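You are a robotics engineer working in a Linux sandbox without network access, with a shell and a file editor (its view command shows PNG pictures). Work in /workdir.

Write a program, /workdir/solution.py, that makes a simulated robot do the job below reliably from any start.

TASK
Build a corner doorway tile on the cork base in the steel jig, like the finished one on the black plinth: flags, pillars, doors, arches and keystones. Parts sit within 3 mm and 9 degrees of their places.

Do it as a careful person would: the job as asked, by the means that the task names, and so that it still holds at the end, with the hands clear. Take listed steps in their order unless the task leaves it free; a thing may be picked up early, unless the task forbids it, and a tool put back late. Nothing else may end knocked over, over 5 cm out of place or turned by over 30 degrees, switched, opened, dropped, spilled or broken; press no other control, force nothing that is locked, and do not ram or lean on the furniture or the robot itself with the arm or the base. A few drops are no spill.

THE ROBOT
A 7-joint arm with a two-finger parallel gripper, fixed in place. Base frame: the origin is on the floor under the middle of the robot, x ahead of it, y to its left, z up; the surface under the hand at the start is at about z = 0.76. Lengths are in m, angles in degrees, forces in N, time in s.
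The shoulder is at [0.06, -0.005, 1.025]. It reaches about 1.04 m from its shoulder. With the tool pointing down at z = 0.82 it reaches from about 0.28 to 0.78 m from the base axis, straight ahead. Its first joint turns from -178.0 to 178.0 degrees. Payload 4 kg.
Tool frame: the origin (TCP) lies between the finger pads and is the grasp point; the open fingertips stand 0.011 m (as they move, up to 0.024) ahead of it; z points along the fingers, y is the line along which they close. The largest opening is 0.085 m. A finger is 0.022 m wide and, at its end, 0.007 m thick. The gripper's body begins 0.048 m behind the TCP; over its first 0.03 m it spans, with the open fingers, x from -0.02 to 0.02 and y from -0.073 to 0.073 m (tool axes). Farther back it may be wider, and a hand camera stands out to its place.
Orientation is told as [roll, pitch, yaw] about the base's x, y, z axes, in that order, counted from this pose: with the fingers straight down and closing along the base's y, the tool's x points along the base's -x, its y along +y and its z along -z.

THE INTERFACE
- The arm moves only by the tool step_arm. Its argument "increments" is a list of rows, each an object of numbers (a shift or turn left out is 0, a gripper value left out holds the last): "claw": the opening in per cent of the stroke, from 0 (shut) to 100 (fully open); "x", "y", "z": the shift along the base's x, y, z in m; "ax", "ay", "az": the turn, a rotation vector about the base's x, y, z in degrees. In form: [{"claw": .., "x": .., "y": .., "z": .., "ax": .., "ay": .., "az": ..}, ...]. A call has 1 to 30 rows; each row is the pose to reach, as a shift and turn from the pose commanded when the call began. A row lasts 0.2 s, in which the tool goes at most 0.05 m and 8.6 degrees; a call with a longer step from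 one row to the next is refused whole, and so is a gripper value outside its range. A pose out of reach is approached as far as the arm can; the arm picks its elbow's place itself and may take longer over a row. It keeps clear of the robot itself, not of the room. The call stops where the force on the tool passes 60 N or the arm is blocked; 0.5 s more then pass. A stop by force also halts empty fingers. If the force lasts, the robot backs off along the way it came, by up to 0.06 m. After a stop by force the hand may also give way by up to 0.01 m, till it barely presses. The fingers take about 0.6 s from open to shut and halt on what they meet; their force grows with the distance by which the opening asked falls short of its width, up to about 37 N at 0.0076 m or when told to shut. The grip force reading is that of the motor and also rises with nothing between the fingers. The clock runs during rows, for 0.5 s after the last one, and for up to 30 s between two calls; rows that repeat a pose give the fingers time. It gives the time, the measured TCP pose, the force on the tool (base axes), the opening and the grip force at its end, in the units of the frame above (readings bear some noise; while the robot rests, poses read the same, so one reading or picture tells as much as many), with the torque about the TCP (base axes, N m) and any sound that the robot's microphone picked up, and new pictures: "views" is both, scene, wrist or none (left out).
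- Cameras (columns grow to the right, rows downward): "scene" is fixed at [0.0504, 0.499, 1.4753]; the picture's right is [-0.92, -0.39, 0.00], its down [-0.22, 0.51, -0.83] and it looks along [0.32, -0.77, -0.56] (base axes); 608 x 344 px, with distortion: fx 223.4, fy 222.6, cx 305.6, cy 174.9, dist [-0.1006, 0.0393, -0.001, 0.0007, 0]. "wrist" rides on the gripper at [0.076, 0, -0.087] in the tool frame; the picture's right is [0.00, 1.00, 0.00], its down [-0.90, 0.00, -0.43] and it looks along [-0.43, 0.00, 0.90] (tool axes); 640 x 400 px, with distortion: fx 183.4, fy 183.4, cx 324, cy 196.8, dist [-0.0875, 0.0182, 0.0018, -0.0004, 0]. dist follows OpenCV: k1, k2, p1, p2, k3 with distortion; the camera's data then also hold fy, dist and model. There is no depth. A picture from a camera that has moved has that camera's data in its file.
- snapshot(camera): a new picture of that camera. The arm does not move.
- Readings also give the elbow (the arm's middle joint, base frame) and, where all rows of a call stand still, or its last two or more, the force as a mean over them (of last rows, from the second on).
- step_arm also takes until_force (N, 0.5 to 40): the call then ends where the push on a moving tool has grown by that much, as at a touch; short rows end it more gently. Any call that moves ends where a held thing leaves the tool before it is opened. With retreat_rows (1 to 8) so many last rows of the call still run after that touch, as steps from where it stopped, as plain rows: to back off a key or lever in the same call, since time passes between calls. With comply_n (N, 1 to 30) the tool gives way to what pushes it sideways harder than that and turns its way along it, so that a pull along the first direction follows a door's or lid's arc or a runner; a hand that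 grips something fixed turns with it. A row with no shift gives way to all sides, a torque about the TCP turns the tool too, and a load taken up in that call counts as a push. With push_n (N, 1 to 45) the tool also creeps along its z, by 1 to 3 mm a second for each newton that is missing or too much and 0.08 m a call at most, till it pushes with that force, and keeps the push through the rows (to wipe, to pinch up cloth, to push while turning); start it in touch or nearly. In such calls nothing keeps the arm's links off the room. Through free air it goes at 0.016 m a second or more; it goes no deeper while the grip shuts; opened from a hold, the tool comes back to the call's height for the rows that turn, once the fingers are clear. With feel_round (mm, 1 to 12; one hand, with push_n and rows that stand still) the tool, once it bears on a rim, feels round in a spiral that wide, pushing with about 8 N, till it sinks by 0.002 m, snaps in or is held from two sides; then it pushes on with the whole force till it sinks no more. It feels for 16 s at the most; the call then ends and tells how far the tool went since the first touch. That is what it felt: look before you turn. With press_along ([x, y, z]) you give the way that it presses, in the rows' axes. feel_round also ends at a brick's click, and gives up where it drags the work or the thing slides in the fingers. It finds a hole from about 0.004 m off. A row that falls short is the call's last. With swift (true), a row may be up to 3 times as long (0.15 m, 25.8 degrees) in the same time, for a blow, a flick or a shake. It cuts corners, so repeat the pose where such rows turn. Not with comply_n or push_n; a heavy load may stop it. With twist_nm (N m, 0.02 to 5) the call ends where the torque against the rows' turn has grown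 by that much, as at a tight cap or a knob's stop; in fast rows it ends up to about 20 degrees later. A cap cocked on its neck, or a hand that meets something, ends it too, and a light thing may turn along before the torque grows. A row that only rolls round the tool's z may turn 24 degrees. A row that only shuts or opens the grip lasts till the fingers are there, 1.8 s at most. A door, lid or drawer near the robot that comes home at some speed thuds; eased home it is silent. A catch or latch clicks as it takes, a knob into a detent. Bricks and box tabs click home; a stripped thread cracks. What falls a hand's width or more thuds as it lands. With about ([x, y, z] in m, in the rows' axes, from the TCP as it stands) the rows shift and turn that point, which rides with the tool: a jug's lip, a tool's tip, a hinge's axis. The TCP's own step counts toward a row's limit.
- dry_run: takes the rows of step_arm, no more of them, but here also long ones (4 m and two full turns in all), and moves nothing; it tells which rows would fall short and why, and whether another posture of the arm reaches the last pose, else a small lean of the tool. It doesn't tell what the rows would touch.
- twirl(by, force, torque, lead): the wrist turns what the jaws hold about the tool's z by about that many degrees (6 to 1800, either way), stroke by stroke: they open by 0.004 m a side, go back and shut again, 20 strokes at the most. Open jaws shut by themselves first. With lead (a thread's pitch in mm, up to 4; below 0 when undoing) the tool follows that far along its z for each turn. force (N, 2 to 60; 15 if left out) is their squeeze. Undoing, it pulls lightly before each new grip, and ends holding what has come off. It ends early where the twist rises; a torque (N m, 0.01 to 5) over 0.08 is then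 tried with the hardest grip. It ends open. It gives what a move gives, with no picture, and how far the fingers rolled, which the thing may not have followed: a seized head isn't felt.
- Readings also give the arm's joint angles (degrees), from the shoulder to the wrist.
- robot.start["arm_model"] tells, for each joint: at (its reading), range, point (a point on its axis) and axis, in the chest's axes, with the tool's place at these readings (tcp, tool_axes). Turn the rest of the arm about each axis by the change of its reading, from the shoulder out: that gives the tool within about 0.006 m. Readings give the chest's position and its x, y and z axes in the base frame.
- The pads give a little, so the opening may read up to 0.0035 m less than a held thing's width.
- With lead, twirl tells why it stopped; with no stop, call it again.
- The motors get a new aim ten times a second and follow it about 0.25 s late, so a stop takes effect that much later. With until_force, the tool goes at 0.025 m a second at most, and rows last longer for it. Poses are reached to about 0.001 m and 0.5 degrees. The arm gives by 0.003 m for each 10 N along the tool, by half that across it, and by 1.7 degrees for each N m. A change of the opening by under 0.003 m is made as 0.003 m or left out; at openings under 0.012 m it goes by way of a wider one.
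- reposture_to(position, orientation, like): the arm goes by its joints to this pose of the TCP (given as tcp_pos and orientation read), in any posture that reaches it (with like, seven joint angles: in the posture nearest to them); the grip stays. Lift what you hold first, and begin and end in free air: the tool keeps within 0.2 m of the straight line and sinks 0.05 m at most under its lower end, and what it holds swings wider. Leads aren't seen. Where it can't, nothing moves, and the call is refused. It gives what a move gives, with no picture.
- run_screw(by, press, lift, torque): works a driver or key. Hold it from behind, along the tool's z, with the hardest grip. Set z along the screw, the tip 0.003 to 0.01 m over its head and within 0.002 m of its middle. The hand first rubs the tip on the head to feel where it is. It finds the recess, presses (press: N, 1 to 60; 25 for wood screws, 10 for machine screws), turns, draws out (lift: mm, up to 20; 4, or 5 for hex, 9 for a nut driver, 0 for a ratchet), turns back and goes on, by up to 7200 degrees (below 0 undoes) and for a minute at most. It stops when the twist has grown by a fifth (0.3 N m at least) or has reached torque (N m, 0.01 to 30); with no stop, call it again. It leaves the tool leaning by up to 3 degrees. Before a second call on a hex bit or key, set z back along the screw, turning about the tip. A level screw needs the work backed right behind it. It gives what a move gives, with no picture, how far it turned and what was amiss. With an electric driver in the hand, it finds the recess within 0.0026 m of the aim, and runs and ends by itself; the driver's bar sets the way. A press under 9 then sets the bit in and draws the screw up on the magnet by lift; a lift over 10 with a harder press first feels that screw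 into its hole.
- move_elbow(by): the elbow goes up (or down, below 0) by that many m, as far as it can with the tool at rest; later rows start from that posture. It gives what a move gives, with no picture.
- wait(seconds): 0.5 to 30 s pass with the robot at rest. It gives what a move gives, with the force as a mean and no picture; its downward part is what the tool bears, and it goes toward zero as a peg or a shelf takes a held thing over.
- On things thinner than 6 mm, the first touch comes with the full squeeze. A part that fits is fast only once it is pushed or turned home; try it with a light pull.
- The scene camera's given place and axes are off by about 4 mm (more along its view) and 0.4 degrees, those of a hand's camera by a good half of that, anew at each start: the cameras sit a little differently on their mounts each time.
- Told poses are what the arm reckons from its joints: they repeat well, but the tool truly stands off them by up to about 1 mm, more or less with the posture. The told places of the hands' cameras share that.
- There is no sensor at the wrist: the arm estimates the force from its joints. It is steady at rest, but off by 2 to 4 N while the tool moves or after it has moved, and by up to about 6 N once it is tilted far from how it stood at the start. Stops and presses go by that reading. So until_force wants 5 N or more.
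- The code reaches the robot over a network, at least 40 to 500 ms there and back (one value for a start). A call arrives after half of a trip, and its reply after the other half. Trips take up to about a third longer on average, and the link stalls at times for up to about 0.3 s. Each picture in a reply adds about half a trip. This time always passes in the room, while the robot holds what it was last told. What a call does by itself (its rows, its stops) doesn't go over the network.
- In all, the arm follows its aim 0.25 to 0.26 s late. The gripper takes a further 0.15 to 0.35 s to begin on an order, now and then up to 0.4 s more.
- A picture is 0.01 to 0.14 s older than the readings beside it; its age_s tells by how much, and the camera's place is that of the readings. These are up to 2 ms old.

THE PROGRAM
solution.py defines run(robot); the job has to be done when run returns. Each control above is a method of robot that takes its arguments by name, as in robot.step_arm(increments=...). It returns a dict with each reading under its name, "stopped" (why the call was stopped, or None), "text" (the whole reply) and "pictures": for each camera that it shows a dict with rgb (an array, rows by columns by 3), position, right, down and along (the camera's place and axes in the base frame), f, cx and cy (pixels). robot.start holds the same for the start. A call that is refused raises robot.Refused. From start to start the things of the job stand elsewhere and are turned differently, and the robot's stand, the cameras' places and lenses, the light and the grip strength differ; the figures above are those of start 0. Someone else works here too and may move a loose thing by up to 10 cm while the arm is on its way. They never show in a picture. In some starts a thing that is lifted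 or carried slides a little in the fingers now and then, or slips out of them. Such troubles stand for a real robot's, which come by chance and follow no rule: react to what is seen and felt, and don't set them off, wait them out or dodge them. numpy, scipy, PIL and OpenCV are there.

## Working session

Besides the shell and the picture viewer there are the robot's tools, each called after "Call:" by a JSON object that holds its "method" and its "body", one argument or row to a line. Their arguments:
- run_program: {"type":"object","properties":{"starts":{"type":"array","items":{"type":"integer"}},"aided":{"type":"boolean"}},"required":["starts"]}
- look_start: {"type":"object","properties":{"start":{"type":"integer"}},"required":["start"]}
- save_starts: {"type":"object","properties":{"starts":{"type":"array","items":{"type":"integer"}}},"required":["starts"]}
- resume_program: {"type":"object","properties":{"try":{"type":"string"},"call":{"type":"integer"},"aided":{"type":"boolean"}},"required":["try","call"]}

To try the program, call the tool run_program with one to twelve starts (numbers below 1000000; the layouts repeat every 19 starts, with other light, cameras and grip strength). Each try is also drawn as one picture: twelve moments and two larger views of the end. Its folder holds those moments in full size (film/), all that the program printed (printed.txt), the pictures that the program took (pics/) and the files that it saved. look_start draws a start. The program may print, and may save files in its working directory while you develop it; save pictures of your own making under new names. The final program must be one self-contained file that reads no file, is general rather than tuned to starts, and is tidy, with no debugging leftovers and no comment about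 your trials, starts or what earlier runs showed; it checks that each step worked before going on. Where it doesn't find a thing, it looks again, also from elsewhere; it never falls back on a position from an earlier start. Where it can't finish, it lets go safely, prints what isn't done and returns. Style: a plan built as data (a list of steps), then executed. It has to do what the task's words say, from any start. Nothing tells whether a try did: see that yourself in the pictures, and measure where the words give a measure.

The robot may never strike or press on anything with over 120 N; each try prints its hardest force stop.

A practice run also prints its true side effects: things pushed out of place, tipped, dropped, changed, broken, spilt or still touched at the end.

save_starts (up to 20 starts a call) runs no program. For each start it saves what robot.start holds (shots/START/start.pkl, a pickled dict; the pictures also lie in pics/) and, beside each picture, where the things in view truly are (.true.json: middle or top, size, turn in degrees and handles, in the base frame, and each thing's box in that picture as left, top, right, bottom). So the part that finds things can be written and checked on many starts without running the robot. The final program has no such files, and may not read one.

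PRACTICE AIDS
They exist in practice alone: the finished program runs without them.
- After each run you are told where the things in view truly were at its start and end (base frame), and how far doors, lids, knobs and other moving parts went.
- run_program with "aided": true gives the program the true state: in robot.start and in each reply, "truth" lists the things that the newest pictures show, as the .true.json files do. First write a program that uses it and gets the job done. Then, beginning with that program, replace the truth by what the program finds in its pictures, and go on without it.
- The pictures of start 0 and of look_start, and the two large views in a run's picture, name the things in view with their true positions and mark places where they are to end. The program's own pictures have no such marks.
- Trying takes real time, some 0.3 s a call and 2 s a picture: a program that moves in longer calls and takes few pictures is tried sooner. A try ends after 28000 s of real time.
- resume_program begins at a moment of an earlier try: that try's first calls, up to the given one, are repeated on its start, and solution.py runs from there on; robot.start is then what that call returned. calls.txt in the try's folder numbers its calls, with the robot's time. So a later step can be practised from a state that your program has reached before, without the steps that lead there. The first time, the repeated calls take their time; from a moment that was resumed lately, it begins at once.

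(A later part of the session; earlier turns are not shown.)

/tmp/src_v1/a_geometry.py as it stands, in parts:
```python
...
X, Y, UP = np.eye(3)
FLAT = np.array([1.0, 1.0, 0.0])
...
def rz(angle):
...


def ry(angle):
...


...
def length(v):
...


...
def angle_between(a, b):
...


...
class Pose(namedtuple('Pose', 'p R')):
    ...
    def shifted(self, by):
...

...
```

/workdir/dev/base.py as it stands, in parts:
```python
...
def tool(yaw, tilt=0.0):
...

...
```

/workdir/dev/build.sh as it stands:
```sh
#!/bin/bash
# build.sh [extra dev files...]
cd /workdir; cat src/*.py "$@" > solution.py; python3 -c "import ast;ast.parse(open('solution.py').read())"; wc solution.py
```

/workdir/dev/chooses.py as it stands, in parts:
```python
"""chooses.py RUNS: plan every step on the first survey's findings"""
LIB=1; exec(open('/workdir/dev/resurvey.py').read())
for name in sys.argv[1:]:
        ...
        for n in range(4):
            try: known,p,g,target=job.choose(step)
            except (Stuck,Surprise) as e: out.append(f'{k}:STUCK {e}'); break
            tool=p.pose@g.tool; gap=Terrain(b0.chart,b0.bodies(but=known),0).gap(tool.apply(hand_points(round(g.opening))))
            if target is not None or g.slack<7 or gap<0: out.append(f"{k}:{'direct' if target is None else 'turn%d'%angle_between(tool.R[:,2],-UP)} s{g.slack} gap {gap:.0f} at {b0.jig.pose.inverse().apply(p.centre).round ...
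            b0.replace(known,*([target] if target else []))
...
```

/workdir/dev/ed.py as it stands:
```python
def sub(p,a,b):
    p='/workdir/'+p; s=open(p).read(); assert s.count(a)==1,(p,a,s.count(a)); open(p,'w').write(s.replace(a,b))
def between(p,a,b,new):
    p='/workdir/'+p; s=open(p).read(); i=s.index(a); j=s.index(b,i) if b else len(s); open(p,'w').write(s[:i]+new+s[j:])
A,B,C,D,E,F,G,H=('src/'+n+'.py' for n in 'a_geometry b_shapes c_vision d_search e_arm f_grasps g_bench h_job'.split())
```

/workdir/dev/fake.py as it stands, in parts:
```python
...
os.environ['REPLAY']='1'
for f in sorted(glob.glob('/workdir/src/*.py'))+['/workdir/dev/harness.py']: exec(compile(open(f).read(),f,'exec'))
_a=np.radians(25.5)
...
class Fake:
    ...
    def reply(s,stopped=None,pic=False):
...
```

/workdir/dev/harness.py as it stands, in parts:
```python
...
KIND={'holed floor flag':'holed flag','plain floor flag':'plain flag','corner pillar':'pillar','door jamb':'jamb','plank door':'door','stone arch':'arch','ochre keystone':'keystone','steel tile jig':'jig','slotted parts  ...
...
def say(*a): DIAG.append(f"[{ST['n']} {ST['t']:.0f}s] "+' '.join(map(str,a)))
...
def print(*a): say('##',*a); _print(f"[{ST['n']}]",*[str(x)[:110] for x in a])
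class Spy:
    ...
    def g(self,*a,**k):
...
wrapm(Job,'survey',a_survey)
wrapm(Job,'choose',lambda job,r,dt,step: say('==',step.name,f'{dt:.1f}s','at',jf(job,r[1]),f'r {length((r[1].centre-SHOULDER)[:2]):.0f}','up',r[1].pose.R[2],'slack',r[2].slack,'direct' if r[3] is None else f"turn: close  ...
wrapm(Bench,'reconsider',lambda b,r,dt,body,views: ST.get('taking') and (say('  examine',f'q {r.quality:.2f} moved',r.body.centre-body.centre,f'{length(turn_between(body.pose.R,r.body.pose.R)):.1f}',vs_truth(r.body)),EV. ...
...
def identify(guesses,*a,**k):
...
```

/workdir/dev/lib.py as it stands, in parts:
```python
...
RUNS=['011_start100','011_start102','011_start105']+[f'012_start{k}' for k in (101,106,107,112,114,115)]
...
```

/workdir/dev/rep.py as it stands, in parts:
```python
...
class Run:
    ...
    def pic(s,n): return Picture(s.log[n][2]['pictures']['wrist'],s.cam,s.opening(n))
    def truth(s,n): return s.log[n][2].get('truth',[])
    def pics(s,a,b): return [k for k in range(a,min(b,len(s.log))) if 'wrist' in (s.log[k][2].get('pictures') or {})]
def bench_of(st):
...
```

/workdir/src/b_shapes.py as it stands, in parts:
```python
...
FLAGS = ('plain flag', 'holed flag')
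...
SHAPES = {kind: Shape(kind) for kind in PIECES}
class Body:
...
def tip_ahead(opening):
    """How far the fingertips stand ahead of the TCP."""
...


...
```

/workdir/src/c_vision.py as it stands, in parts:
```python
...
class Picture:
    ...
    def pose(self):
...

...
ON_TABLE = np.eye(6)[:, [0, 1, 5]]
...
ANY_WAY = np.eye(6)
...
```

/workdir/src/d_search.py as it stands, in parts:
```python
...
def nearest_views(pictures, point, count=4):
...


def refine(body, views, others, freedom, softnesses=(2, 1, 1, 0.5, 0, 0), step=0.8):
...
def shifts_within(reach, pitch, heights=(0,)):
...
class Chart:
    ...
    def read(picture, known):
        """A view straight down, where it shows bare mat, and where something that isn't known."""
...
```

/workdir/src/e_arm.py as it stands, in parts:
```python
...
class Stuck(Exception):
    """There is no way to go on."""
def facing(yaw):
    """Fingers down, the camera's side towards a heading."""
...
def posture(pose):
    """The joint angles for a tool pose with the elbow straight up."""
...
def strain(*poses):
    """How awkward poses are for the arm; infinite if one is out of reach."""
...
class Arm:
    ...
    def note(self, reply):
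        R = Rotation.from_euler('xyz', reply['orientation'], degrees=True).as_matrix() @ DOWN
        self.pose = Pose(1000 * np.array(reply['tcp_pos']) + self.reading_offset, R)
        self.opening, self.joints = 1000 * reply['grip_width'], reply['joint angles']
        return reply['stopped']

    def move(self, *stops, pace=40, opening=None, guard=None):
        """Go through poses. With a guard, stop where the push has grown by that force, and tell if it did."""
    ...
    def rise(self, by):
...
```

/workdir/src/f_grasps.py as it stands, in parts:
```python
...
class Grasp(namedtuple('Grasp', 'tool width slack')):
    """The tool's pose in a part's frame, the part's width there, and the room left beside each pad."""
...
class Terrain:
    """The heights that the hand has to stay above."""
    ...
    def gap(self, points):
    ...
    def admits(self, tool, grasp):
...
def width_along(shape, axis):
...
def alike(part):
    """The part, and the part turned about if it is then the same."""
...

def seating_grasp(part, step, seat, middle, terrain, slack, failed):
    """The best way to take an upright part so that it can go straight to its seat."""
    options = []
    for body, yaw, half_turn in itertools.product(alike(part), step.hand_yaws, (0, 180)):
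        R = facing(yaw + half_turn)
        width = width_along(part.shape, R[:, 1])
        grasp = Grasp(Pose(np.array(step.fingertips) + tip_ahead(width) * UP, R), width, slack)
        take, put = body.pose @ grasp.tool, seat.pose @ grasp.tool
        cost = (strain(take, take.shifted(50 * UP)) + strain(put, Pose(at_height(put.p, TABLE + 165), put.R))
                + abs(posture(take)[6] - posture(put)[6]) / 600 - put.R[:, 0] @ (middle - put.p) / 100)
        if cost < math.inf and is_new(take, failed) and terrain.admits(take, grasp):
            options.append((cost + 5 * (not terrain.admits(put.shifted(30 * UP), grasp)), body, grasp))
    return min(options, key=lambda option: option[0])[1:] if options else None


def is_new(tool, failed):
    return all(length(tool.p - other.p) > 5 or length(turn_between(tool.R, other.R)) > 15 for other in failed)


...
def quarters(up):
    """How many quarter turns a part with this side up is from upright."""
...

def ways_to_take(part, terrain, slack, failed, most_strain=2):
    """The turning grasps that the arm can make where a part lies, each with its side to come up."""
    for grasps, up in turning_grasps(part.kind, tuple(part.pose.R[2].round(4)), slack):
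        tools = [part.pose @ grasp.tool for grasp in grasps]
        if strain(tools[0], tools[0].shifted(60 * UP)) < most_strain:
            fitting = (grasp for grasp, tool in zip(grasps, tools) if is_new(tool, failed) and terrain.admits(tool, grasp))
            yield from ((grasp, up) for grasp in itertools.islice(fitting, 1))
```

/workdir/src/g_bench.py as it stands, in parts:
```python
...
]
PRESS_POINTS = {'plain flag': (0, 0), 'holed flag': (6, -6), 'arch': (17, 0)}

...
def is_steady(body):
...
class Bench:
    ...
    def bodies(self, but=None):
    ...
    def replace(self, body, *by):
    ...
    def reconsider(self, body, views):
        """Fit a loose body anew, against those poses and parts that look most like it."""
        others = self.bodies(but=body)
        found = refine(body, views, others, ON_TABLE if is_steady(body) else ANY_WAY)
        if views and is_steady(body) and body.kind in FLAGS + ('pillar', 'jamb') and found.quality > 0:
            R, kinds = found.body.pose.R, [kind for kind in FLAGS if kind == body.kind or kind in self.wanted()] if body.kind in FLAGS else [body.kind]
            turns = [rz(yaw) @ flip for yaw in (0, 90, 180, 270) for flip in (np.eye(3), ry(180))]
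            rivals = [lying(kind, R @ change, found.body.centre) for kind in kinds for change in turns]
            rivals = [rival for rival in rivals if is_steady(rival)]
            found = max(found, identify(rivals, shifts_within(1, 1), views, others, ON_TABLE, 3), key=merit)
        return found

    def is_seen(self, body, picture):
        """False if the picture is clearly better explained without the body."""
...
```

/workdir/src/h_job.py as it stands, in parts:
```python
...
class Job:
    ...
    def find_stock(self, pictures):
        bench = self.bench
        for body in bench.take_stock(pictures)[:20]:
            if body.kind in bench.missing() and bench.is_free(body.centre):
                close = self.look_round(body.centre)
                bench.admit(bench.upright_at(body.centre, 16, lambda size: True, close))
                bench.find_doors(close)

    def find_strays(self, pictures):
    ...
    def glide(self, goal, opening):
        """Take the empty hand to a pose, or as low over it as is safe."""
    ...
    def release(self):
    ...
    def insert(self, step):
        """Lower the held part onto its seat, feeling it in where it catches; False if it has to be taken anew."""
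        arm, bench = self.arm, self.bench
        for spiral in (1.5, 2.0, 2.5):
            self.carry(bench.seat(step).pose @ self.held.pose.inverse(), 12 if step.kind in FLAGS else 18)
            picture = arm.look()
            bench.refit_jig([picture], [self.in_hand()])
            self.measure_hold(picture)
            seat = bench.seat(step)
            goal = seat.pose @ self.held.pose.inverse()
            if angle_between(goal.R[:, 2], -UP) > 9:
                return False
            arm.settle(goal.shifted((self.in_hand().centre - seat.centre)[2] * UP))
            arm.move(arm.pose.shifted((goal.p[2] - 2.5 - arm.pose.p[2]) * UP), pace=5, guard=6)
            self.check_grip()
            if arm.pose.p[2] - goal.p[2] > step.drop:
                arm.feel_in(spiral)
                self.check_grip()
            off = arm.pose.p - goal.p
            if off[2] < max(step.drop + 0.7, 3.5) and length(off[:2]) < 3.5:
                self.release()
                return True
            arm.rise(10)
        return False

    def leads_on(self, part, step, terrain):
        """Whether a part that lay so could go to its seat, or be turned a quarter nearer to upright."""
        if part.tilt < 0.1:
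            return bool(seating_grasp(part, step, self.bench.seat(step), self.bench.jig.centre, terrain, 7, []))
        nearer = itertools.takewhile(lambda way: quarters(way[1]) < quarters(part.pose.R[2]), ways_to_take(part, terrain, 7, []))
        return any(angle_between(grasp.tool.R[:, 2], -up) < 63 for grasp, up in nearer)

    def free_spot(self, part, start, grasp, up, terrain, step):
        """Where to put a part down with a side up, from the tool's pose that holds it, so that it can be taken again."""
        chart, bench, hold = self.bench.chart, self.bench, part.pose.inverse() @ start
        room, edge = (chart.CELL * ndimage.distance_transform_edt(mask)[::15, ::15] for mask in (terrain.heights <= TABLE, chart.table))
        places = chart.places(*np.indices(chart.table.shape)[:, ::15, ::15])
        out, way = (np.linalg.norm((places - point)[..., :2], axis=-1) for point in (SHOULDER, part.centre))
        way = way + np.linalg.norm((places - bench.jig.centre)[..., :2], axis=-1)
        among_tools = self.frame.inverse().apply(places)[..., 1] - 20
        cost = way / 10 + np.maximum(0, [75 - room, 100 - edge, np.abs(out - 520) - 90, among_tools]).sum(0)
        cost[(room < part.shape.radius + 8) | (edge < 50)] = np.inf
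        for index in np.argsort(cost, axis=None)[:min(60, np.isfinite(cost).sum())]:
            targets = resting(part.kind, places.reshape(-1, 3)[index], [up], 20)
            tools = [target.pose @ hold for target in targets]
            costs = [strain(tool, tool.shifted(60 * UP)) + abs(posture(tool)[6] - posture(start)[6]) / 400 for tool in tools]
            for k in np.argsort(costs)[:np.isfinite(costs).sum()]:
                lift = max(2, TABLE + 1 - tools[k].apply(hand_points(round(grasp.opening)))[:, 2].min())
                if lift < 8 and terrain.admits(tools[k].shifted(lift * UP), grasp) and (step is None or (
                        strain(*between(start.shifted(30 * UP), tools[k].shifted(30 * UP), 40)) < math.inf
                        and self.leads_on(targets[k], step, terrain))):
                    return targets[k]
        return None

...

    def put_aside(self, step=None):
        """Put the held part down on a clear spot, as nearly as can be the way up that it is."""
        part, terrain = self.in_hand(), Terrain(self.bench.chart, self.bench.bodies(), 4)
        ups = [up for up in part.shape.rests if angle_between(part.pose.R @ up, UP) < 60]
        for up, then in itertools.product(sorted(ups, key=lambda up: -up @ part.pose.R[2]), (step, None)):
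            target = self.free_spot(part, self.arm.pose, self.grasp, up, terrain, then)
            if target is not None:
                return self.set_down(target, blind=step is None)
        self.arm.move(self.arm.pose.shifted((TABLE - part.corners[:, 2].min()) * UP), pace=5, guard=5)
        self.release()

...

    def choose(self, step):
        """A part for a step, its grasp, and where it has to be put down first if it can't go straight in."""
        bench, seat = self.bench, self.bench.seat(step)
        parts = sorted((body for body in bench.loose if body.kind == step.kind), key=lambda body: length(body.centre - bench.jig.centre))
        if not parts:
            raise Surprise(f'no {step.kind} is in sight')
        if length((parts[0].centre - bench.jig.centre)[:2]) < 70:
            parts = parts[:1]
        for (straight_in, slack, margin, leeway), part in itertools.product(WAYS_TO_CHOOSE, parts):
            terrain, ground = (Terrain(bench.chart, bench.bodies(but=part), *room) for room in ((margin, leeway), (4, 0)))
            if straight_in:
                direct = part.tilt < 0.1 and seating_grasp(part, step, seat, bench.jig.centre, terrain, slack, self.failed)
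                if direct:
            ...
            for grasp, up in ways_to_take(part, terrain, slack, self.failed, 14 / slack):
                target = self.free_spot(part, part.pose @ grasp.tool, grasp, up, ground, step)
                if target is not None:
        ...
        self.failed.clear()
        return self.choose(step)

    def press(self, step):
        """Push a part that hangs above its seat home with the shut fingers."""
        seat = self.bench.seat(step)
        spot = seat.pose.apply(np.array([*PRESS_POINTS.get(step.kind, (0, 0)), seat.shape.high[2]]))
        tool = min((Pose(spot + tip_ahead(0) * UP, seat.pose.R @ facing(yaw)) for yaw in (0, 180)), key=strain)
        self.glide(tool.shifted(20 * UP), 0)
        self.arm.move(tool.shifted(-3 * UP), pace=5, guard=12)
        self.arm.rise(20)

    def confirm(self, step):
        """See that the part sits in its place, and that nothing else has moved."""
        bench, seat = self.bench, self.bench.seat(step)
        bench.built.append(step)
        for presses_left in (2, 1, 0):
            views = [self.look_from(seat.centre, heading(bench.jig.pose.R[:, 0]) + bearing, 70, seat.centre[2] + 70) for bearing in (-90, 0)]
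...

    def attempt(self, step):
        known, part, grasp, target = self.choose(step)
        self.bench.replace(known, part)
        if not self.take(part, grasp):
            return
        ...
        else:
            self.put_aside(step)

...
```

```bash
cd /workdir; cp -r src src_bak3; python3 - <<'E'
exec(open('/workdir/dev/ed.py').read())
between(F,"def seating_grasp(","def is_new(",'''def leaning_grasp(step, yaw, lean):
    """A step's grasp, leant about the line of the jaws; the lower corner of the pads stays at its height."""
    R = facing(yaw) @ ry(lean)
    width = width_along(SHAPES[step.kind], R[:, 1])
    tips = step.fingertips + 11 * abs(R[2, 0]) * UP + 7 * R[:, 2] * FLAT
    return Grasp(Pose(tips - tip_ahead(width) * R[:, 2], R), width, 7)


def seating_grasps(step, seat, middle, terrain):
    """The ways to hold a part over its seat, with their costs: fingers down, or leant where the seat is far off."""
    lift, options = UP * (18 - terrain.gap(seat.corners)), []

    def stretch(way):
        lean, grasp = way
        elbow = posture((seat.pose @ grasp.tool).shifted(lift))[3]
        return max(0, 27 - elbow) / 10 + 9 * (elbow < 16) + abs(lean) / (4 if step.kind in FLAGS else 30)

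    for yaw, half_turn in itertools.product(step.hand_yaws, (0, 180)):
        lean, grasp = min(((lean, leaning_grasp(step, yaw + half_turn, lean)) for lean in range(-30, 31, 5)), key=stretch)
        put = seat.pose @ grasp.tool
        cost = strain(put, put.shifted(lift)) + abs(lean) / 20 - put.R[:, 0] @ (middle - put.p) / 100
        if cost < math.inf:
            options.append((cost + 5 * (not terrain.admits(put.shifted(30 * UP), grasp)), grasp, posture(put)[6]))
    return options


def straight_to_seat(part, seating, terrain, slack, failed):
    """The best of the seating grasps that the arm can make where an upright part stands."""
    options = []
    for body, (cost, grasp, wrist) in itertools.product(alike(part), seating):
        grasp, take = grasp._replace(slack=slack), body.pose @ grasp.tool
        cost += strain(take, take.shifted(50 * UP)) + abs(posture(take)[6] - wrist) / 600
        if cost < math.inf and is_new(take, failed) and terrain.admits(take, grasp):
            options.append((cost, body, grasp))
    return min(options, key=lambda option: option[0])[1:] if options else None


''')
between(H,"    def leads_on(","    def free_spot(",'')
sub(F,"def ways_to_take(",'''def ways_to_take(''')
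open('/workdir/'+F,'a').write('''

def leads_on(part, seating, terrain):
    """Whether a part that lay so could go to its seat, or be turned a quarter nearer to upright."""
    if part.tilt < 0.1:
        return bool(straight_to_seat(part, seating, terrain, 7, []))
    nearer = itertools.takewhile(lambda way: quarters(way[1]) < quarters(part.pose.R[2]), ways_to_take(part, terrain, 7, []))
    return any(angle_between(grasp.tool.R[:, 2], -up) < 63 for grasp, up in nearer)
''')
sub(H,"def free_spot(self, part, start, grasp, up, terrain, step):","def free_spot(self, part, start, grasp, up, terrain, seating):")
sub(H,"grasp) and (step is None or (","grasp) and (not seating or (")
sub(H,"and self.leads_on(targets[k], step, terrain))):","and leads_on(targets[k], seating, terrain))):")
sub(H,"def put_aside(self, step=None):","def put_aside(self, seating=()):")
sub(H,"-up @ part.pose.R[2]), (step, None)):","-up @ part.pose.R[2]), (seating, ())):")
sub(H,"blind=step is None)","blind=not seating)")
sub(H,'''    def choose(self, step):
        """A part for a step, its grasp, and where it has to be put down first if it can't go straight in."""
        bench, seat = self.bench, self.bench.seat(step)
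''','''    def choose(self, step, seating):
        """A part for a step, its grasp, and where it has to be put down first if it can't go straight in."""
        bench = self.bench
''')
sub(H,"seating_grasp(part, step, seat, bench.jig.centre, terrain, slack, self.failed)","straight_to_seat(part, seating, terrain, slack, self.failed)")
sub(H,"grasp, up, ground, step)","grasp, up, ground, seating)")
sub(H,"return self.choose(step)","return self.choose(step, seating)")
sub(H,'''        known, part, grasp, target = self.choose(step)
        self.bench.replace(known, part)
''','''        bench = self.bench
        seating = seating_grasps(step, bench.seat(step), bench.jig.centre, Terrain(bench.chart, bench.bodies(), 4, 12))
        if not seating:
            raise Stuck(f'the seat of the {step.name} is out of reach')
        known, part, grasp, target = self.choose(step, seating)
        bench.replace(known, part)
''')
sub(H,"self.put_aside(step)","self.put_aside(seating)")
sub(H,"if angle_between(goal.R[:, 2], -UP) > 9:","if angle_between(goal.R[:, 2], seat.pose.R @ self.grasp.tool.R[:, 2]) > 9 or strain(goal) == math.inf:")
sub('dev/harness.py',"lambda job,r,dt,step: say('==',step.name","lambda job,r,dt,step,seating: say('==',step.name")
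sub('dev/harness.py',"'direct' if r[3] is None else","f'direct lean {angle_between(r[2].tool.R[:,2],-UP):.0f}' if r[3] is None else")
sub('dev/chooses.py',"try: known,p,g,target=job.choose(step)","try: t0=time.time(); known,p,g,target=job.choose(step,seating_grasps(step,b0.seat(step),b0.jig.centre,Terrain(b0.chart,b0.bodies(),4,12)))")
sub('dev/chooses.py',"if target is not None or g.slack<7 or gap<0: out.append(f\"{k}:{'direct' if target is None else 'turn%d'%angle_between(tool.R[:,2],-UP)} s{g.slack}","lean=angle_between(tool.R[:,2],-UP)\n            if target is not None or g.slack<7 or gap<0 or lean>1: out.append(f\"{k}:{'direct' if target is None else 'turn'}{lean:.0f} {time.time()-t0:.0f}s q4 {posture(b0.seat(step).pose@g.tool)[3]:.0f} s{g.slack}")
E
export OMP_NUM_THREADS=1 OPENBLAS_NUM_THREADS=1; time python3 dev/chooses.py 018_start317 018_start320 | tr '|' '\n'
```

```text
018_start317 
 13 
 3:turn30 1s q4 38 s7 gap 3 at [-118.  112.] 
 3:direct5 0s q4 26 s7 gap 6 at [   0. -120.] 
 4:direct10 0s q4 42 s7 gap 46 at [ 82. -97.] 
 5:direct15 0s q4 29 s7 gap 23 at [-142.   28.] 
 7:direct30 0s q4 31 s7 gap 13 at [147. -43.] 
 8:direct5 0s q4 43 s7 gap 22 at [155. -84.] 
 9:direct30 0s q4 29 s7 gap 9 at [ 231. -140.] 
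 11:direct30 0s q4 28 s7 gap 5 at [154.  32.] 
 12:direct5 0s q4 40 s7 gap 5 at [-212. -136.]
018_start320 
 16 
 2:turn10 1s q4 78 s7 gap 3 at [-157.   86.] 
 3:turn40 1s q4 0 s4 gap -11 at [-251.   82.] 
 12:turn10 1s q4 68 s7 gap 9 at [-200.   29.]
real	0m25.657s
user	0m24.262s
sys	0m1.174s
```

```bash
cd /workdir; python3 - <<'E'
exec(open('/workdir/dev/ed.py').read())
sub(F,"11 * abs(R[2, 0]) * UP","max(0, 11 * abs(R[2, 0]) - 1) * UP")
sub(F,"the lower corner of the pads stays at its height","the lower corner of the pads stays about as high")
E
cat > dev/tilts.py <<'E'
"""tilts.py RUNS: how much a free fit gains over the flat one at each examination"""
exec(open('/workdir/dev/rep.py').read())
for name in sys.argv[1:]:
    R=Run(name); rows=[]
    for e in R.ev:
        if e[0]!='examine': continue
        st=e[1]; b=bench_of(st); body=Body(e[2][0],Pose(*e[2][1]))
        if not is_steady(body): continue
        ns=R.pics(st['n']-9,st['n']+1)[-3:]; views=nearest_views([R.pic(n) for n in ns],body.centre)
        others=[x for x in b.bodies() if length(x.centre-body.centre)>12]
        flat=refine(body,views,others,ON_TABLE,()); free=refine(body,views,others,ANY_WAY,(2,1.5,1,1,0.5,0.5,0,0))
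        T=[t for n in ns for t in R.truth(n) if KIND.get(t['name'])==body.kind]; t=min(T,key=lambda t:length(np.array(t['centre'])*1000-body.centre))
        rows.append((round(free.quality-flat.quality,3),st['n'],body.kind,round(flat.quality,2),round(angle_between(free.body.pose.R[2],body.pose.R[2]),1),round((free.body.centre-body.centre)[2],1),round(body.tilt),t['tilt']))
    print(name,len(rows),*sorted(rows,reverse=True)[:4],'| most tilt',*sorted(rows,key=lambda r:-r[4])[:2],flush=True)
E
export OMP_NUM_THREADS=1 OPENBLAS_NUM_THREADS=1; (python3 dev/tilts.py 018_start308 018_start314 018_start316 017_start306 017_start309 > /tmp/t1.txt &  python3 dev/tilts.py 018_start318 018_start320 018_start328 018_start329 017_start311 > /tmp/t2.txt; wait); cat /tmp/t1.txt /tmp/t2.txt | sed 's/np.float64//g'
```

```text
018_start308 21 (np.float32(0.153), 190, 'holed flag', np.float32(0.68), 8.1, (3.6), 0, 10) (np.float32(0.087), 257, 'holed flag', np.float32(0.78), 9.5, (3.9), 0, 11) (np.float32(0.032), 398, 'jamb', np.float32(0.65), 0.9, (-1.3), 90, 90) (np.float32(0.009), 297, 'pillar', np.float32(0.8), 0.2, (-0.7), 0, 0) | most tilt (np.float32(0.087), 257, 'holed flag', np.float32(0.78), 9.5, (3.9), 0, 11) (np.float32(0.153), 190, 'holed flag', np.float32(0.68), 8.1, (3.6), 0, 10)
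018_start314 23 (np.float32(0.055), 287, 'pillar', np.float32(0.55), 2.2, (-1.4), 90, 90) (np.float32(0.018), 466, 'door', np.float32(0.69), 1.0, (-1.4), 90, 90) (np.float32(0.016), 484, 'door', np.float32(0.72), 0.4, (-1.0), 90, 90) (np.float32(0.013), 608, 'arch', np.float32(0.64), 3.3, (-0.8), 90, 90) | most tilt (np.float32(0.013), 608, 'arch', np.float32(0.64), 3.3, (-0.8), 90, 90) (np.float32(0.055), 287, 'pillar', np.float32(0.55), 2.2, (-1.4), 90, 90)
018_start316 25 (np.float32(0.026), 384, 'door', np.float32(0.54), 3.1, (-0.7), 0, 0) (np.float32(0.018), 480, 'door', np.float32(0.74), 0.7, (-0.9), 90, 90) (np.float32(0.014), 462, 'door', np.float32(0.73), 1.6, (-1.0), 90, 90) (np.float32(0.009), 59, 'plain flag', np.float32(0.82), 2.6, (-0.9), 0, 0) | most tilt (np.float32(-0.035), 722, 'keystone', np.float32(0.8), 9.8, (-0.8), 80, 78) (np.float32(-0.047), 740, 'keystone', np.float32(0.81), 8.1, (-1.3), 80, 78)
017_start306 13 (np.float32(0.02), 164, 'pillar', np.float32(0.67), 0.2, (-0.9), 0, 0) (np.float32(0.016), 239, 'door', np.float32(0.55), 2.5, (-0.6), 0, 0) (np.float32(0.014), 191, 'jamb', np.float32(0.72), 0.3, (-1.3), 0, 0) (np.float32(0.008), 139, 'holed flag', np.float32(0.76), 0.7, (-0.9), 0, 0) | most tilt (np.float32(0.016), 239, 'door', np.float32(0.55), 2.5, (-0.6), 0, 0) (np.float32(0.005), 56, 'plain flag', np.float32(0.79), 1.4, (-0.5), 0, 0)
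017_start309 19 (np.float32(0.023), 247, 'jamb', np.float32(0.75), 0.1, (-1.3), 0, 0) (np.float32(0.014), 223, 'jamb', np.float32(0.77), 1.1, (-0.7), 0, 0) (np.float32(0.013), 83, 'holed flag', np.float32(0.79), 1.3, (-0.8), 0, 0) (np.float32(0.012), 444, 'keystone', np.float32(0.81), 3.3, (1.1), 0, 0) | most tilt (np.float32(0.008), 553, 'keystone', np.float32(0.82), 3.5, (-0.1), 0, 0) (np.float32(0.012), 444, 'keystone', np.float32(0.81), 3.3, (1.1), 0, 0)
018_start318 30 (np.float32(0.247), 552, 'door', np.float32(-0.22), 2.8, (-1.9), 0, 0) (np.float32(0.059), 439, 'door', np.float32(0.51), 4.3, (-0.9), 0, 0) (np.float32(0.032), 865, 'arch', np.float32(0.64), 0.2, (-1.1), 90, 90) (np.float32(0.027), 718, 'arch', np.float32(0.61), 1.2, (-1.1), 90, 90) | most tilt (np.float32(0.027), 700, 'arch', np.float32(0.55), 5.4, (-1.8), 90, 90) (np.float32(0.059), 439, 'door', np.float32(0.51), 4.3, (-0.9), 0, 0)
018_start320 26 (np.float32(0.019), 630, 'door', np.float32(0.65), 0.5, (-1.2), 90, 90) (np.float32(0.018), 233, 'holed flag', np.float32(0.78), 1.9, (0.9), 0, 0) (np.float32(0.013), 401, 'pillar', np.float32(0.7), 0.2, (-0.6), 0, 0) (np.float32(0.011), 613, 'door', np.float32(0.73), 1.1, (-1.2), 90, 90) | most tilt (np.float32(-0.405), 562, 'door', np.float32(0.54), 3.6, (-1.3), 0, 0) (np.float32(0.008), 286, 'holed flag', np.float32(0.77), 3.0, (0.8), 0, 0)
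018_start328 26 (np.float32(0.064), 506, 'door', np.float32(0.64), 15.4, (5.9), 90, 90) (np.float32(0.035), 345, 'pillar', np.float32(0.64), 1.6, (-1.2), 90, 90) (np.float32(0.028), 328, 'pillar', np.float32(0.65), 1.9, (-1.0), 90, 90) (np.float32(0.014), 387, 'jamb', np.float32(0.77), 1.1, (-0.7), 0, 0) | most tilt (np.float32(0.064), 506, 'door', np.float32(0.64), 15.4, (5.9), 90, 90) (np.float32(0.006), 759, 'keystone', np.float32(0.83), 4.1, (-0.3), 90, 90)
018_start329 22 (np.float32(0.033), 201, 'holed flag', np.float32(0.76), 1.4, (-1.2), 0, 0) (np.float32(0.028), 657, 'arch', np.float32(0.64), 0.5, (-1.0), 90, 90) (np.float32(0.024), 357, 'jamb', np.float32(0.73), 0.3, (-1.4), 0, 0) (np.float32(0.024), 57, 'plain flag', np.float32(0.78), 2.9, (-1.2), 0, 0) | most tilt (np.float32(-0.011), 771, 'keystone', np.float32(0.79), 8.5, (-0.1), 0, 0) (np.float32(0.003), 719, 'keystone', np.float32(0.8), 3.6, (0.2), 0, 0)
017_start311 15 (np.float32(0.014), 111, 'holed flag', np.float32(0.78), 0.7, (-0.8), 0, 0) (np.float32(0.01), 58, 'plain flag', np.float32(0.82), 2.6, (-0.9), 0, 0) (np.float32(0.009), 187, 'jamb', np.float32(0.74), 0.4, (-1.0), 0, 0) (np.float32(0.007), 165, 'pillar', np.float32(0.72), 0.3, (-0.4), 0, 0) | most tilt (np.float32(0.006), 139, 'holed flag', np.float32(0.78), 3.1, (-0.6), 0, 0) (np.float32(0.01), 58, 'plain flag', np.float32(0.82), 2.6, (-0.9), 0, 0)
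```

```bash
cd /workdir; grep -n "" runs/018_start308/diag.txt | sed -n '/^[0-9]*:\[1[89][0-9] /,/^[0-9]*:\[26[0-9] /p' | cut -c1-200 | grep -v " id " | head -50; cat > /tmp/f.py <<'E'
exec(open('/workdir/dev/rep.py').read())
R=Run('018_start308')
for n in range(194,212):
    name,kw,r=R.log[n]
    rows=kw.get('increments',[])
    print(n,name,{k:v for k,v in kw.items() if k!='increments'},len(rows),rows and {k:round(v,4) for k,v in rows[-1].items() if abs(v)>1e-3},r.get('tcp_pos'),r.get('ft_force'),r.get('torque'),r.get('grip_width'),(r.get('stopped') or '')[:60])
E
python3 /tmp/f.py; grep -h FEEL runs/01[78]_*/diag.txt | awk '{print $4}' | sort | uniq -c
```

```text
33:[184 330s]   jig q 0.91 [-0.2 -0.2 -0.1] -0.0 z -0.1
34:[184 330s]   sits inner flag q 0.90 [0. 0. 0.] 0.0 
35:[184 330s]   sits first jamb flag q 0.87 [0. 0. 0.] 0.0 
36:[184 330s]   sits second jamb flag q 0.88 [0. 0. 0.] 0.0 
37:[184 330s]   sits corner flag q -10.78 [ 0.4 -0.1 -4.6] 16.7 
38:[184 330s]   suspects [-85.  29.   8.] [-199.  111.    7.] [-5.  4. 21.] [-31.  29.  44.] [-54.  37.  21.] [-176.  104.   22.]
40:[184 330s] survey 20s cpu missing [] built 3 cam [ 0.5  2.  -0.1  0.2 -0.   0. ] 1.10 []
41:[184 330s] == corner flag 0.2s at [-84.  28.   4.] r 583 up [0. 0. 1.] slack 4 direct
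42:[190 355s]   examine q 0.67 moved [ 0.2 -0.2  0. ] 0.9 truth d [0.7 0.1 5.2] yaw 0.5 tilt 10
43:[196 362s]   took w 37.6 hold-nominal [0.7 0.  0.1]
44:[198 364s]   jig q 0.84 [0.1 0.2 0.3] 0.1 z 0.2
45:[198 364s]   hold CHANGED [ 0.7 -3.8] 5.7 to seat [ 0.  -0.7 36.9] truth d [0.4 0.4 1.1] yaw -0.0 tilt 10
46:[202 386s]   FEEL 1.5 from [ 0.2 -0.2 12. ] went [0.6 0.1 3.5] 18s
47:[205 388s]   jig q 0.37 [0. 0. 0.] 0.0 z 0.2
48:[205 388s] ## corner flag: the jig is not where it was
49:[243 432s]   jig q -0.71 [0. 0. 0.] 0.0 z 0.0
50:[243 432s]   jig q 0.89 [-0.2 -0.2  0. ] -0.1 z 0.0
51:[251 452s]   jig q 0.91 [ 0.1 -0.  -0.1] -0.0 z -0.1
52:[251 452s]   sits inner flag q 0.89 [0. 0. 0.] 0.0 
53:[251 452s]   sits first jamb flag q 0.85 [0. 0. 0.] 0.0 
54:[251 452s]   sits second jamb flag q 0.86 [0. 0. 0.] 0.0 
55:[251 452s]   sits corner flag q -10.38 [ 0.5 -0.1 -4.4] 16.8 
56:[251 452s] survey 9s cpu missing [] built 3 cam [ 0.5  2.  -0.1  0.2 -0.   0. ] 1.10 []
57:[251 452s] == corner flag 0.1s at [-79.  -1.   4.] r 557 up [0. 0. 1.] slack 7 direct
58:[257 465s]   examine q 0.78 moved [0.2 0.5 0. ] 0.7 truth d [0.6 0.2 5.2] yaw 0.4 tilt 11
59:[260 471s]   took w 37.2 hold-nominal [-0.5  0.   0.3]
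194 step_arm {'until_force': 9} 1 {'ax': 0.3277, 'ay': 0.2694, 'az': 0.2456} [0.572, -0.2755, 0.795] [-1.5, -0.6, 0.4] [0.04, -0.16, -0.04] 0.0451 
195 step_arm {'until_force': 7} 2 {'z': -0.0084, 'ax': -0.2987, 'ay': 0.0276, 'az': -0.3536} [0.5709, -0.2744, 0.7861] [-0.1, -0.4, 1.2] [0.12, 0.06, -0.02] 0.0451 
196 step_arm {} 1 {} [0.5707, -0.2742, 0.7867] [-0.4, -0.8, 0.8] [0.09, 0.1, -0.07] 0.0376 
197 step_arm {} 8 {'x': -0.0465, 'y': -0.0415, 'z': 0.0449, 'ax': -0.0871, 'ay': -0.1845, 'az': -39.4044} [0.5246, -0.3158, 0.8316] [0.2, -0.8, -0.7] [0.17, 0.1, 0.02] 0.0376 
198 snapshot {'camera': 'wrist'} 0 [] None None None None 
199 step_arm {'until_force': 9} 1 {'x': -0.0014, 'ax': 4.063, 'ay': -4.0887, 'az': 0.0152} [0.5231, -0.3164, 0.8324] [-0.1, -0.7, -1.2] [0.04, -0.01, 0.01] 0.0376 
200 step_arm {'until_force': 6} 8 {'z': -0.039} [0.5233, -0.3168, 0.8079] [1.2, -0.9, -1.0] [0.02, 0.1, -0.07] 0.0376 stopped in row 7: the force on the tool changed by as much a
201 step_arm {'push_n': 8, 'feel_round': 1.5, 'press_along': [0, 0, -1]} 2 {} [0.5231, -0.3169, 0.8045] [2.0, -2.7, 7.5] [0.1, 0.18, -0.05] 0.0376 
202 step_arm {} 1 {'z': 0.002} [0.5231, -0.3169, 0.8044] [2.8, -3.2, 4.4] [0.02, 0.05, -0.07] 0.0376 
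203 step_arm {} 1 {'z': 0.01} [0.5203, -0.3136, 0.8081] [0.8, -0.7, -6.1] [0.09, 0.14, 0.07] 0.0376 
204 step_arm {} 3 {'x': 0.0028, 'y': -0.003, 'z': 0.0209, 'ax': -0.2153, 'ay': -0.2069, 'az': -0.096} [0.5241, -0.3168, 0.8286] [-1.0, -0.6, -6.7] [0.12, -0.26, -0.09] 0.0376 
205 snapshot {'camera': 'wrist'} 0 [] None None None None 
206 step_arm {} 13 {'x': 0.0581, 'y': 0.1221, 'z': -0.0053, 'ax': 0.0554, 'ay': 0.0424, 'az': 34.8425} [0.582, -0.195, 0.8265] [1.1, -1.0, -1.6] [0.09, 0.21, 0.04] 0.0376 
207 step_arm {} 1 {'ax': 0.0632, 'ay': 0.3931, 'az': 0.139} [0.5818, -0.1947, 0.8262] [0.7, -1.2, -1.2] [0.18, 0.21, 0.03] 0.0376 
208 step_arm {'until_force': 5} 12 {'z': -0.0575, 'ax': -0.1221, 'ay': -0.0793, 'az': 0.1902} [0.5823, -0.1945, 0.7941] [0.6, -1.4, -0.5] [0.26, 0.22, 0.12] 0.0376 stopped in row 8: the force on the tool changed by as much a
209 step_arm {} 1 {'claw': 53.6471} [0.5825, -0.1944, 0.7942] [0.3, -1.2, -0.4] [0.21, 0.17, 0.13] 0.0455 
210 step_arm {} 2 {'z': 0.0183} [0.583, -0.1946, 0.8133] [0.2, -0.3, -1.3] [0.05, 0.14, 0.03] 0.0455 
211 step_arm {} 4 {'z': 0.0768} [0.5825, -0.1948, 0.8906] [0.3, -0.3, -2.1] [0.1, 0.12, -0.07] 0.0455 
     30 1.5
```

```bash
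cd /workdir; python3 - <<'E'
exec(open('/workdir/dev/ed.py').read())
between(F,"def leaning_grasp(","def seating_grasps(",'''def tool_for(tips, R, opening):
    """The tool's pose with the fingertips at a point; where it leans, the lower corner of the pads stays about as high."""
    return Pose(tips + max(0, 11 * abs(R[2, 0]) - 1) * UP + 7 * R[:, 2] * FLAT - tip_ahead(opening) * R[:, 2], R)


''')
between(F,"    def stretch(way):","        put = seat.pose @ grasp.tool",'''    def stretch(lean):
        elbow = posture((seat.pose @ tools[lean]).shifted(lift))[3]
        return max(0, 27 - elbow) / 10 + 9 * (elbow < 16) + abs(lean) / (4 if step.kind in FLAGS else 30)

    for yaw, half_turn in itertools.product(step.hand_yaws, (0, 180)):
        width = width_along(seat.shape, rz(yaw) @ Y)
        tools = {lean: tool_for(np.array(step.fingertips), facing(yaw + half_turn) @ ry(lean), width) for lean in range(-30, 31, 5)}
        lean = min(tools, key=stretch)
        grasp = Grasp(tools[lean], width, 7)
''')
sub(G,"PRESS_POINTS = {'plain flag': (0, 0), 'holed flag': (6, -6), 'arch': (17, 0)}",
"# where to press a part that has a peg off its middle, and how far to open the fingers round that peg\nPRESSES = {'holed flag': (-9.5, 9.5, 11), 'arch': (17, 0, 0)}")
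sub(G,'''            found = max(found, identify(rivals, shifts_within(1, 1), views, others, ON_TABLE, 3), key=merit)
        return found
''','''            found = max(found, identify(rivals, shifts_within(1, 1), views, others, ON_TABLE, 3), key=merit)
        propped = refine(found.body, views, others, ANY_WAY, (2, 1.5, 1, 1, 0.5, 0.5, 0, 0))
        return propped if propped.quality > max(0, found.quality) + 0.04 and (propped.body.centre - found.body.centre)[2] > 2 else found
''')
sub(G,"against those poses and parts that look most like it.","against those poses and parts that look most like it, and as if propped on something.")
between(H,"    def press(self, step):","    def confirm(",'''    def press(self, step):
        """Push a part that hangs above its seat home with the fingertips."""
        seat, (x, y, opening) = self.bench.seat(step), PRESSES.get(step.kind, (0, 0, 0))
        tool = seat.pose @ tool_for(np.array([x, y, seat.shape.high[2]]), self.grasp.tool.R, opening)
        self.glide(tool.shifted(20 * UP), opening)
        self.arm.move(tool.shifted(-3 * UP), pace=5, guard=12)
        self.arm.rise(20)

''')
sub(H,'''        bench.built.append(step)
        for presses_left''','''        for presses_left''')
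sub(H,'''            arm.move(arm.pose.shifted((goal.p[2] - 2.5''','''            unloaded = arm.force[2]
            arm.move(arm.pose.shifted((goal.p[2] - 2.5''')
between(H,"            off = arm.pose.p - goal.p","    def free_spot(",'''            off, lowest = arm.pose.p - goal.p, arm.pose
            home = off[2] < max(step.drop + 0.7, 3.5) and length(off[:2]) < 3.5
            if not home:
                arm.rise(10)
                if arm.force[2] > unloaded - 3.5:
                    continue
                arm.move(lowest, pace=5)
            bench.built.append(step)
            self.release()
            if not home:
                self.press(step)
            return True
        return False

''')
sub(H,'"""Lower the held part onto its seat, feeling it in where it catches; False if it has to be taken anew."""',
'''"""Lower the held part onto its seat, feeling it in where it catches; False if it has to be taken anew.

        A part that is wedged on its peg drags at the hand; it is let go and pressed home, lest the jig come up with it.
        """''')
sub(E,"self.opening, self.joints = 1000 * reply['grip_width'], reply['joint angles']","self.opening, self.joints, self.force = 1000 * reply['grip_width'], reply['joint angles'], reply['ft_force']")
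E
sed -n '/    def insert/,/def free_spot/p' src/h_job.py; grep -n "ft_force" dev/fake.py | head -3
cat > /tmp/f2.py <<'E'
exec(open('/workdir/dev/rep.py').read())
# scatter of the free-air force reading between consecutive moves
for name in sys.argv[1:]:
    R=Run(name); f=[]
    for (n,kw,r) in R.log:
        if n=='step_arm' and not r['stopped'] and 'push_n' not in kw and r['tcp_pos'][2]>.83: f.append(r['ft_force'][2])
    d=np.diff(f); print(name,len(f),np.percentile(f,[0,1,50,99,100]),np.percentile(d,[0,1,5,50,95,99,100]))
E
python3 /tmp/f2.py 017_start306 017_start307 017_start311 017_start312 017_start315 018_start314
```

```text
    def insert(self, step):
        """Lower the held part onto its seat, feeling it in where it catches; False if it has to be taken anew.

        A part that is wedged on its peg drags at the hand; it is let go and pressed home, lest the jig come up with it.
        """
        arm, bench = self.arm, self.bench
        for spiral in (1.5, 2.0, 2.5):
            self.carry(bench.seat(step).pose @ self.held.pose.inverse(), 12 if step.kind in FLAGS else 18)
            picture = arm.look()
            bench.refit_jig([picture], [self.in_hand()])
            self.measure_hold(picture)
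            seat = bench.seat(step)
            goal = seat.pose @ self.held.pose.inverse()
            if angle_between(goal.R[:, 2], seat.pose.R @ self.grasp.tool.R[:, 2]) > 9 or strain(goal) == math.inf:
                return False
            arm.settle(goal.shifted((self.in_hand().centre - seat.centre)[2] * UP))
            unloaded = arm.force[2]
            arm.move(arm.pose.shifted((goal.p[2] - 2.5 - arm.pose.p[2]) * UP), pace=5, guard=6)
            self.check_grip()
            if arm.pose.p[2] - goal.p[2] > step.drop:
                arm.feel_in(spiral)
                self.check_grip()
            off, lowest = arm.pose.p - goal.p, arm.pose
            home = off[2] < max(step.drop + 0.7, 3.5) and length(off[:2]) < 3.5
            if not home:
                arm.rise(10)
                if arm.force[2] > unloaded - 3.5:
                    continue
                arm.move(lowest, pace=5)
            bench.built.append(step)
            self.release()
            if not home:
                self.press(step)
            return True
        return False

    def free_spot(self, part, start, grasp, up, terrain, seating):
017_start306 168 [-0.2  -0.1   1.4   3.53  7.5 ] [-5.4  -2.58 -1.57  0.    1.57  2.51  5.9 ]
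017_start307 230 [-2.5  -2.27 -0.5   5.58  8.2 ] [-9.8  -6.25 -2.2   0.1   2.1   4.57  8.2 ]
017_start311 194 [-1.2  -0.7   0.7   5.63  6.9 ] [-5.9  -4.65 -1.74  0.1   1.9   4.91  5.8 ]
017_start312 164 [-3.   -2.3  -0.2   5.15  6.5 ] [-5.4  -3.9  -2.85  0.    2.09  4.78  7.3 ]
017_start315 213 [-1.8  -1.56  0.7   3.42  6.8 ] [-5.3  -4.4  -2.3   0.    1.8   2.69  6.3 ]
018_start314 309 [-2.1 -1.4  0.5  2.6  6.4] [-4.3  -2.89 -1.8   0.1   1.8   2.59  5.1 ]
```

```bash
cd /workdir; dev/build.sh dev/harness.py; python3 -m pyflakes solution.py 2>/dev/null | head
```

```text
  1871  10381 102072 solution.py
```

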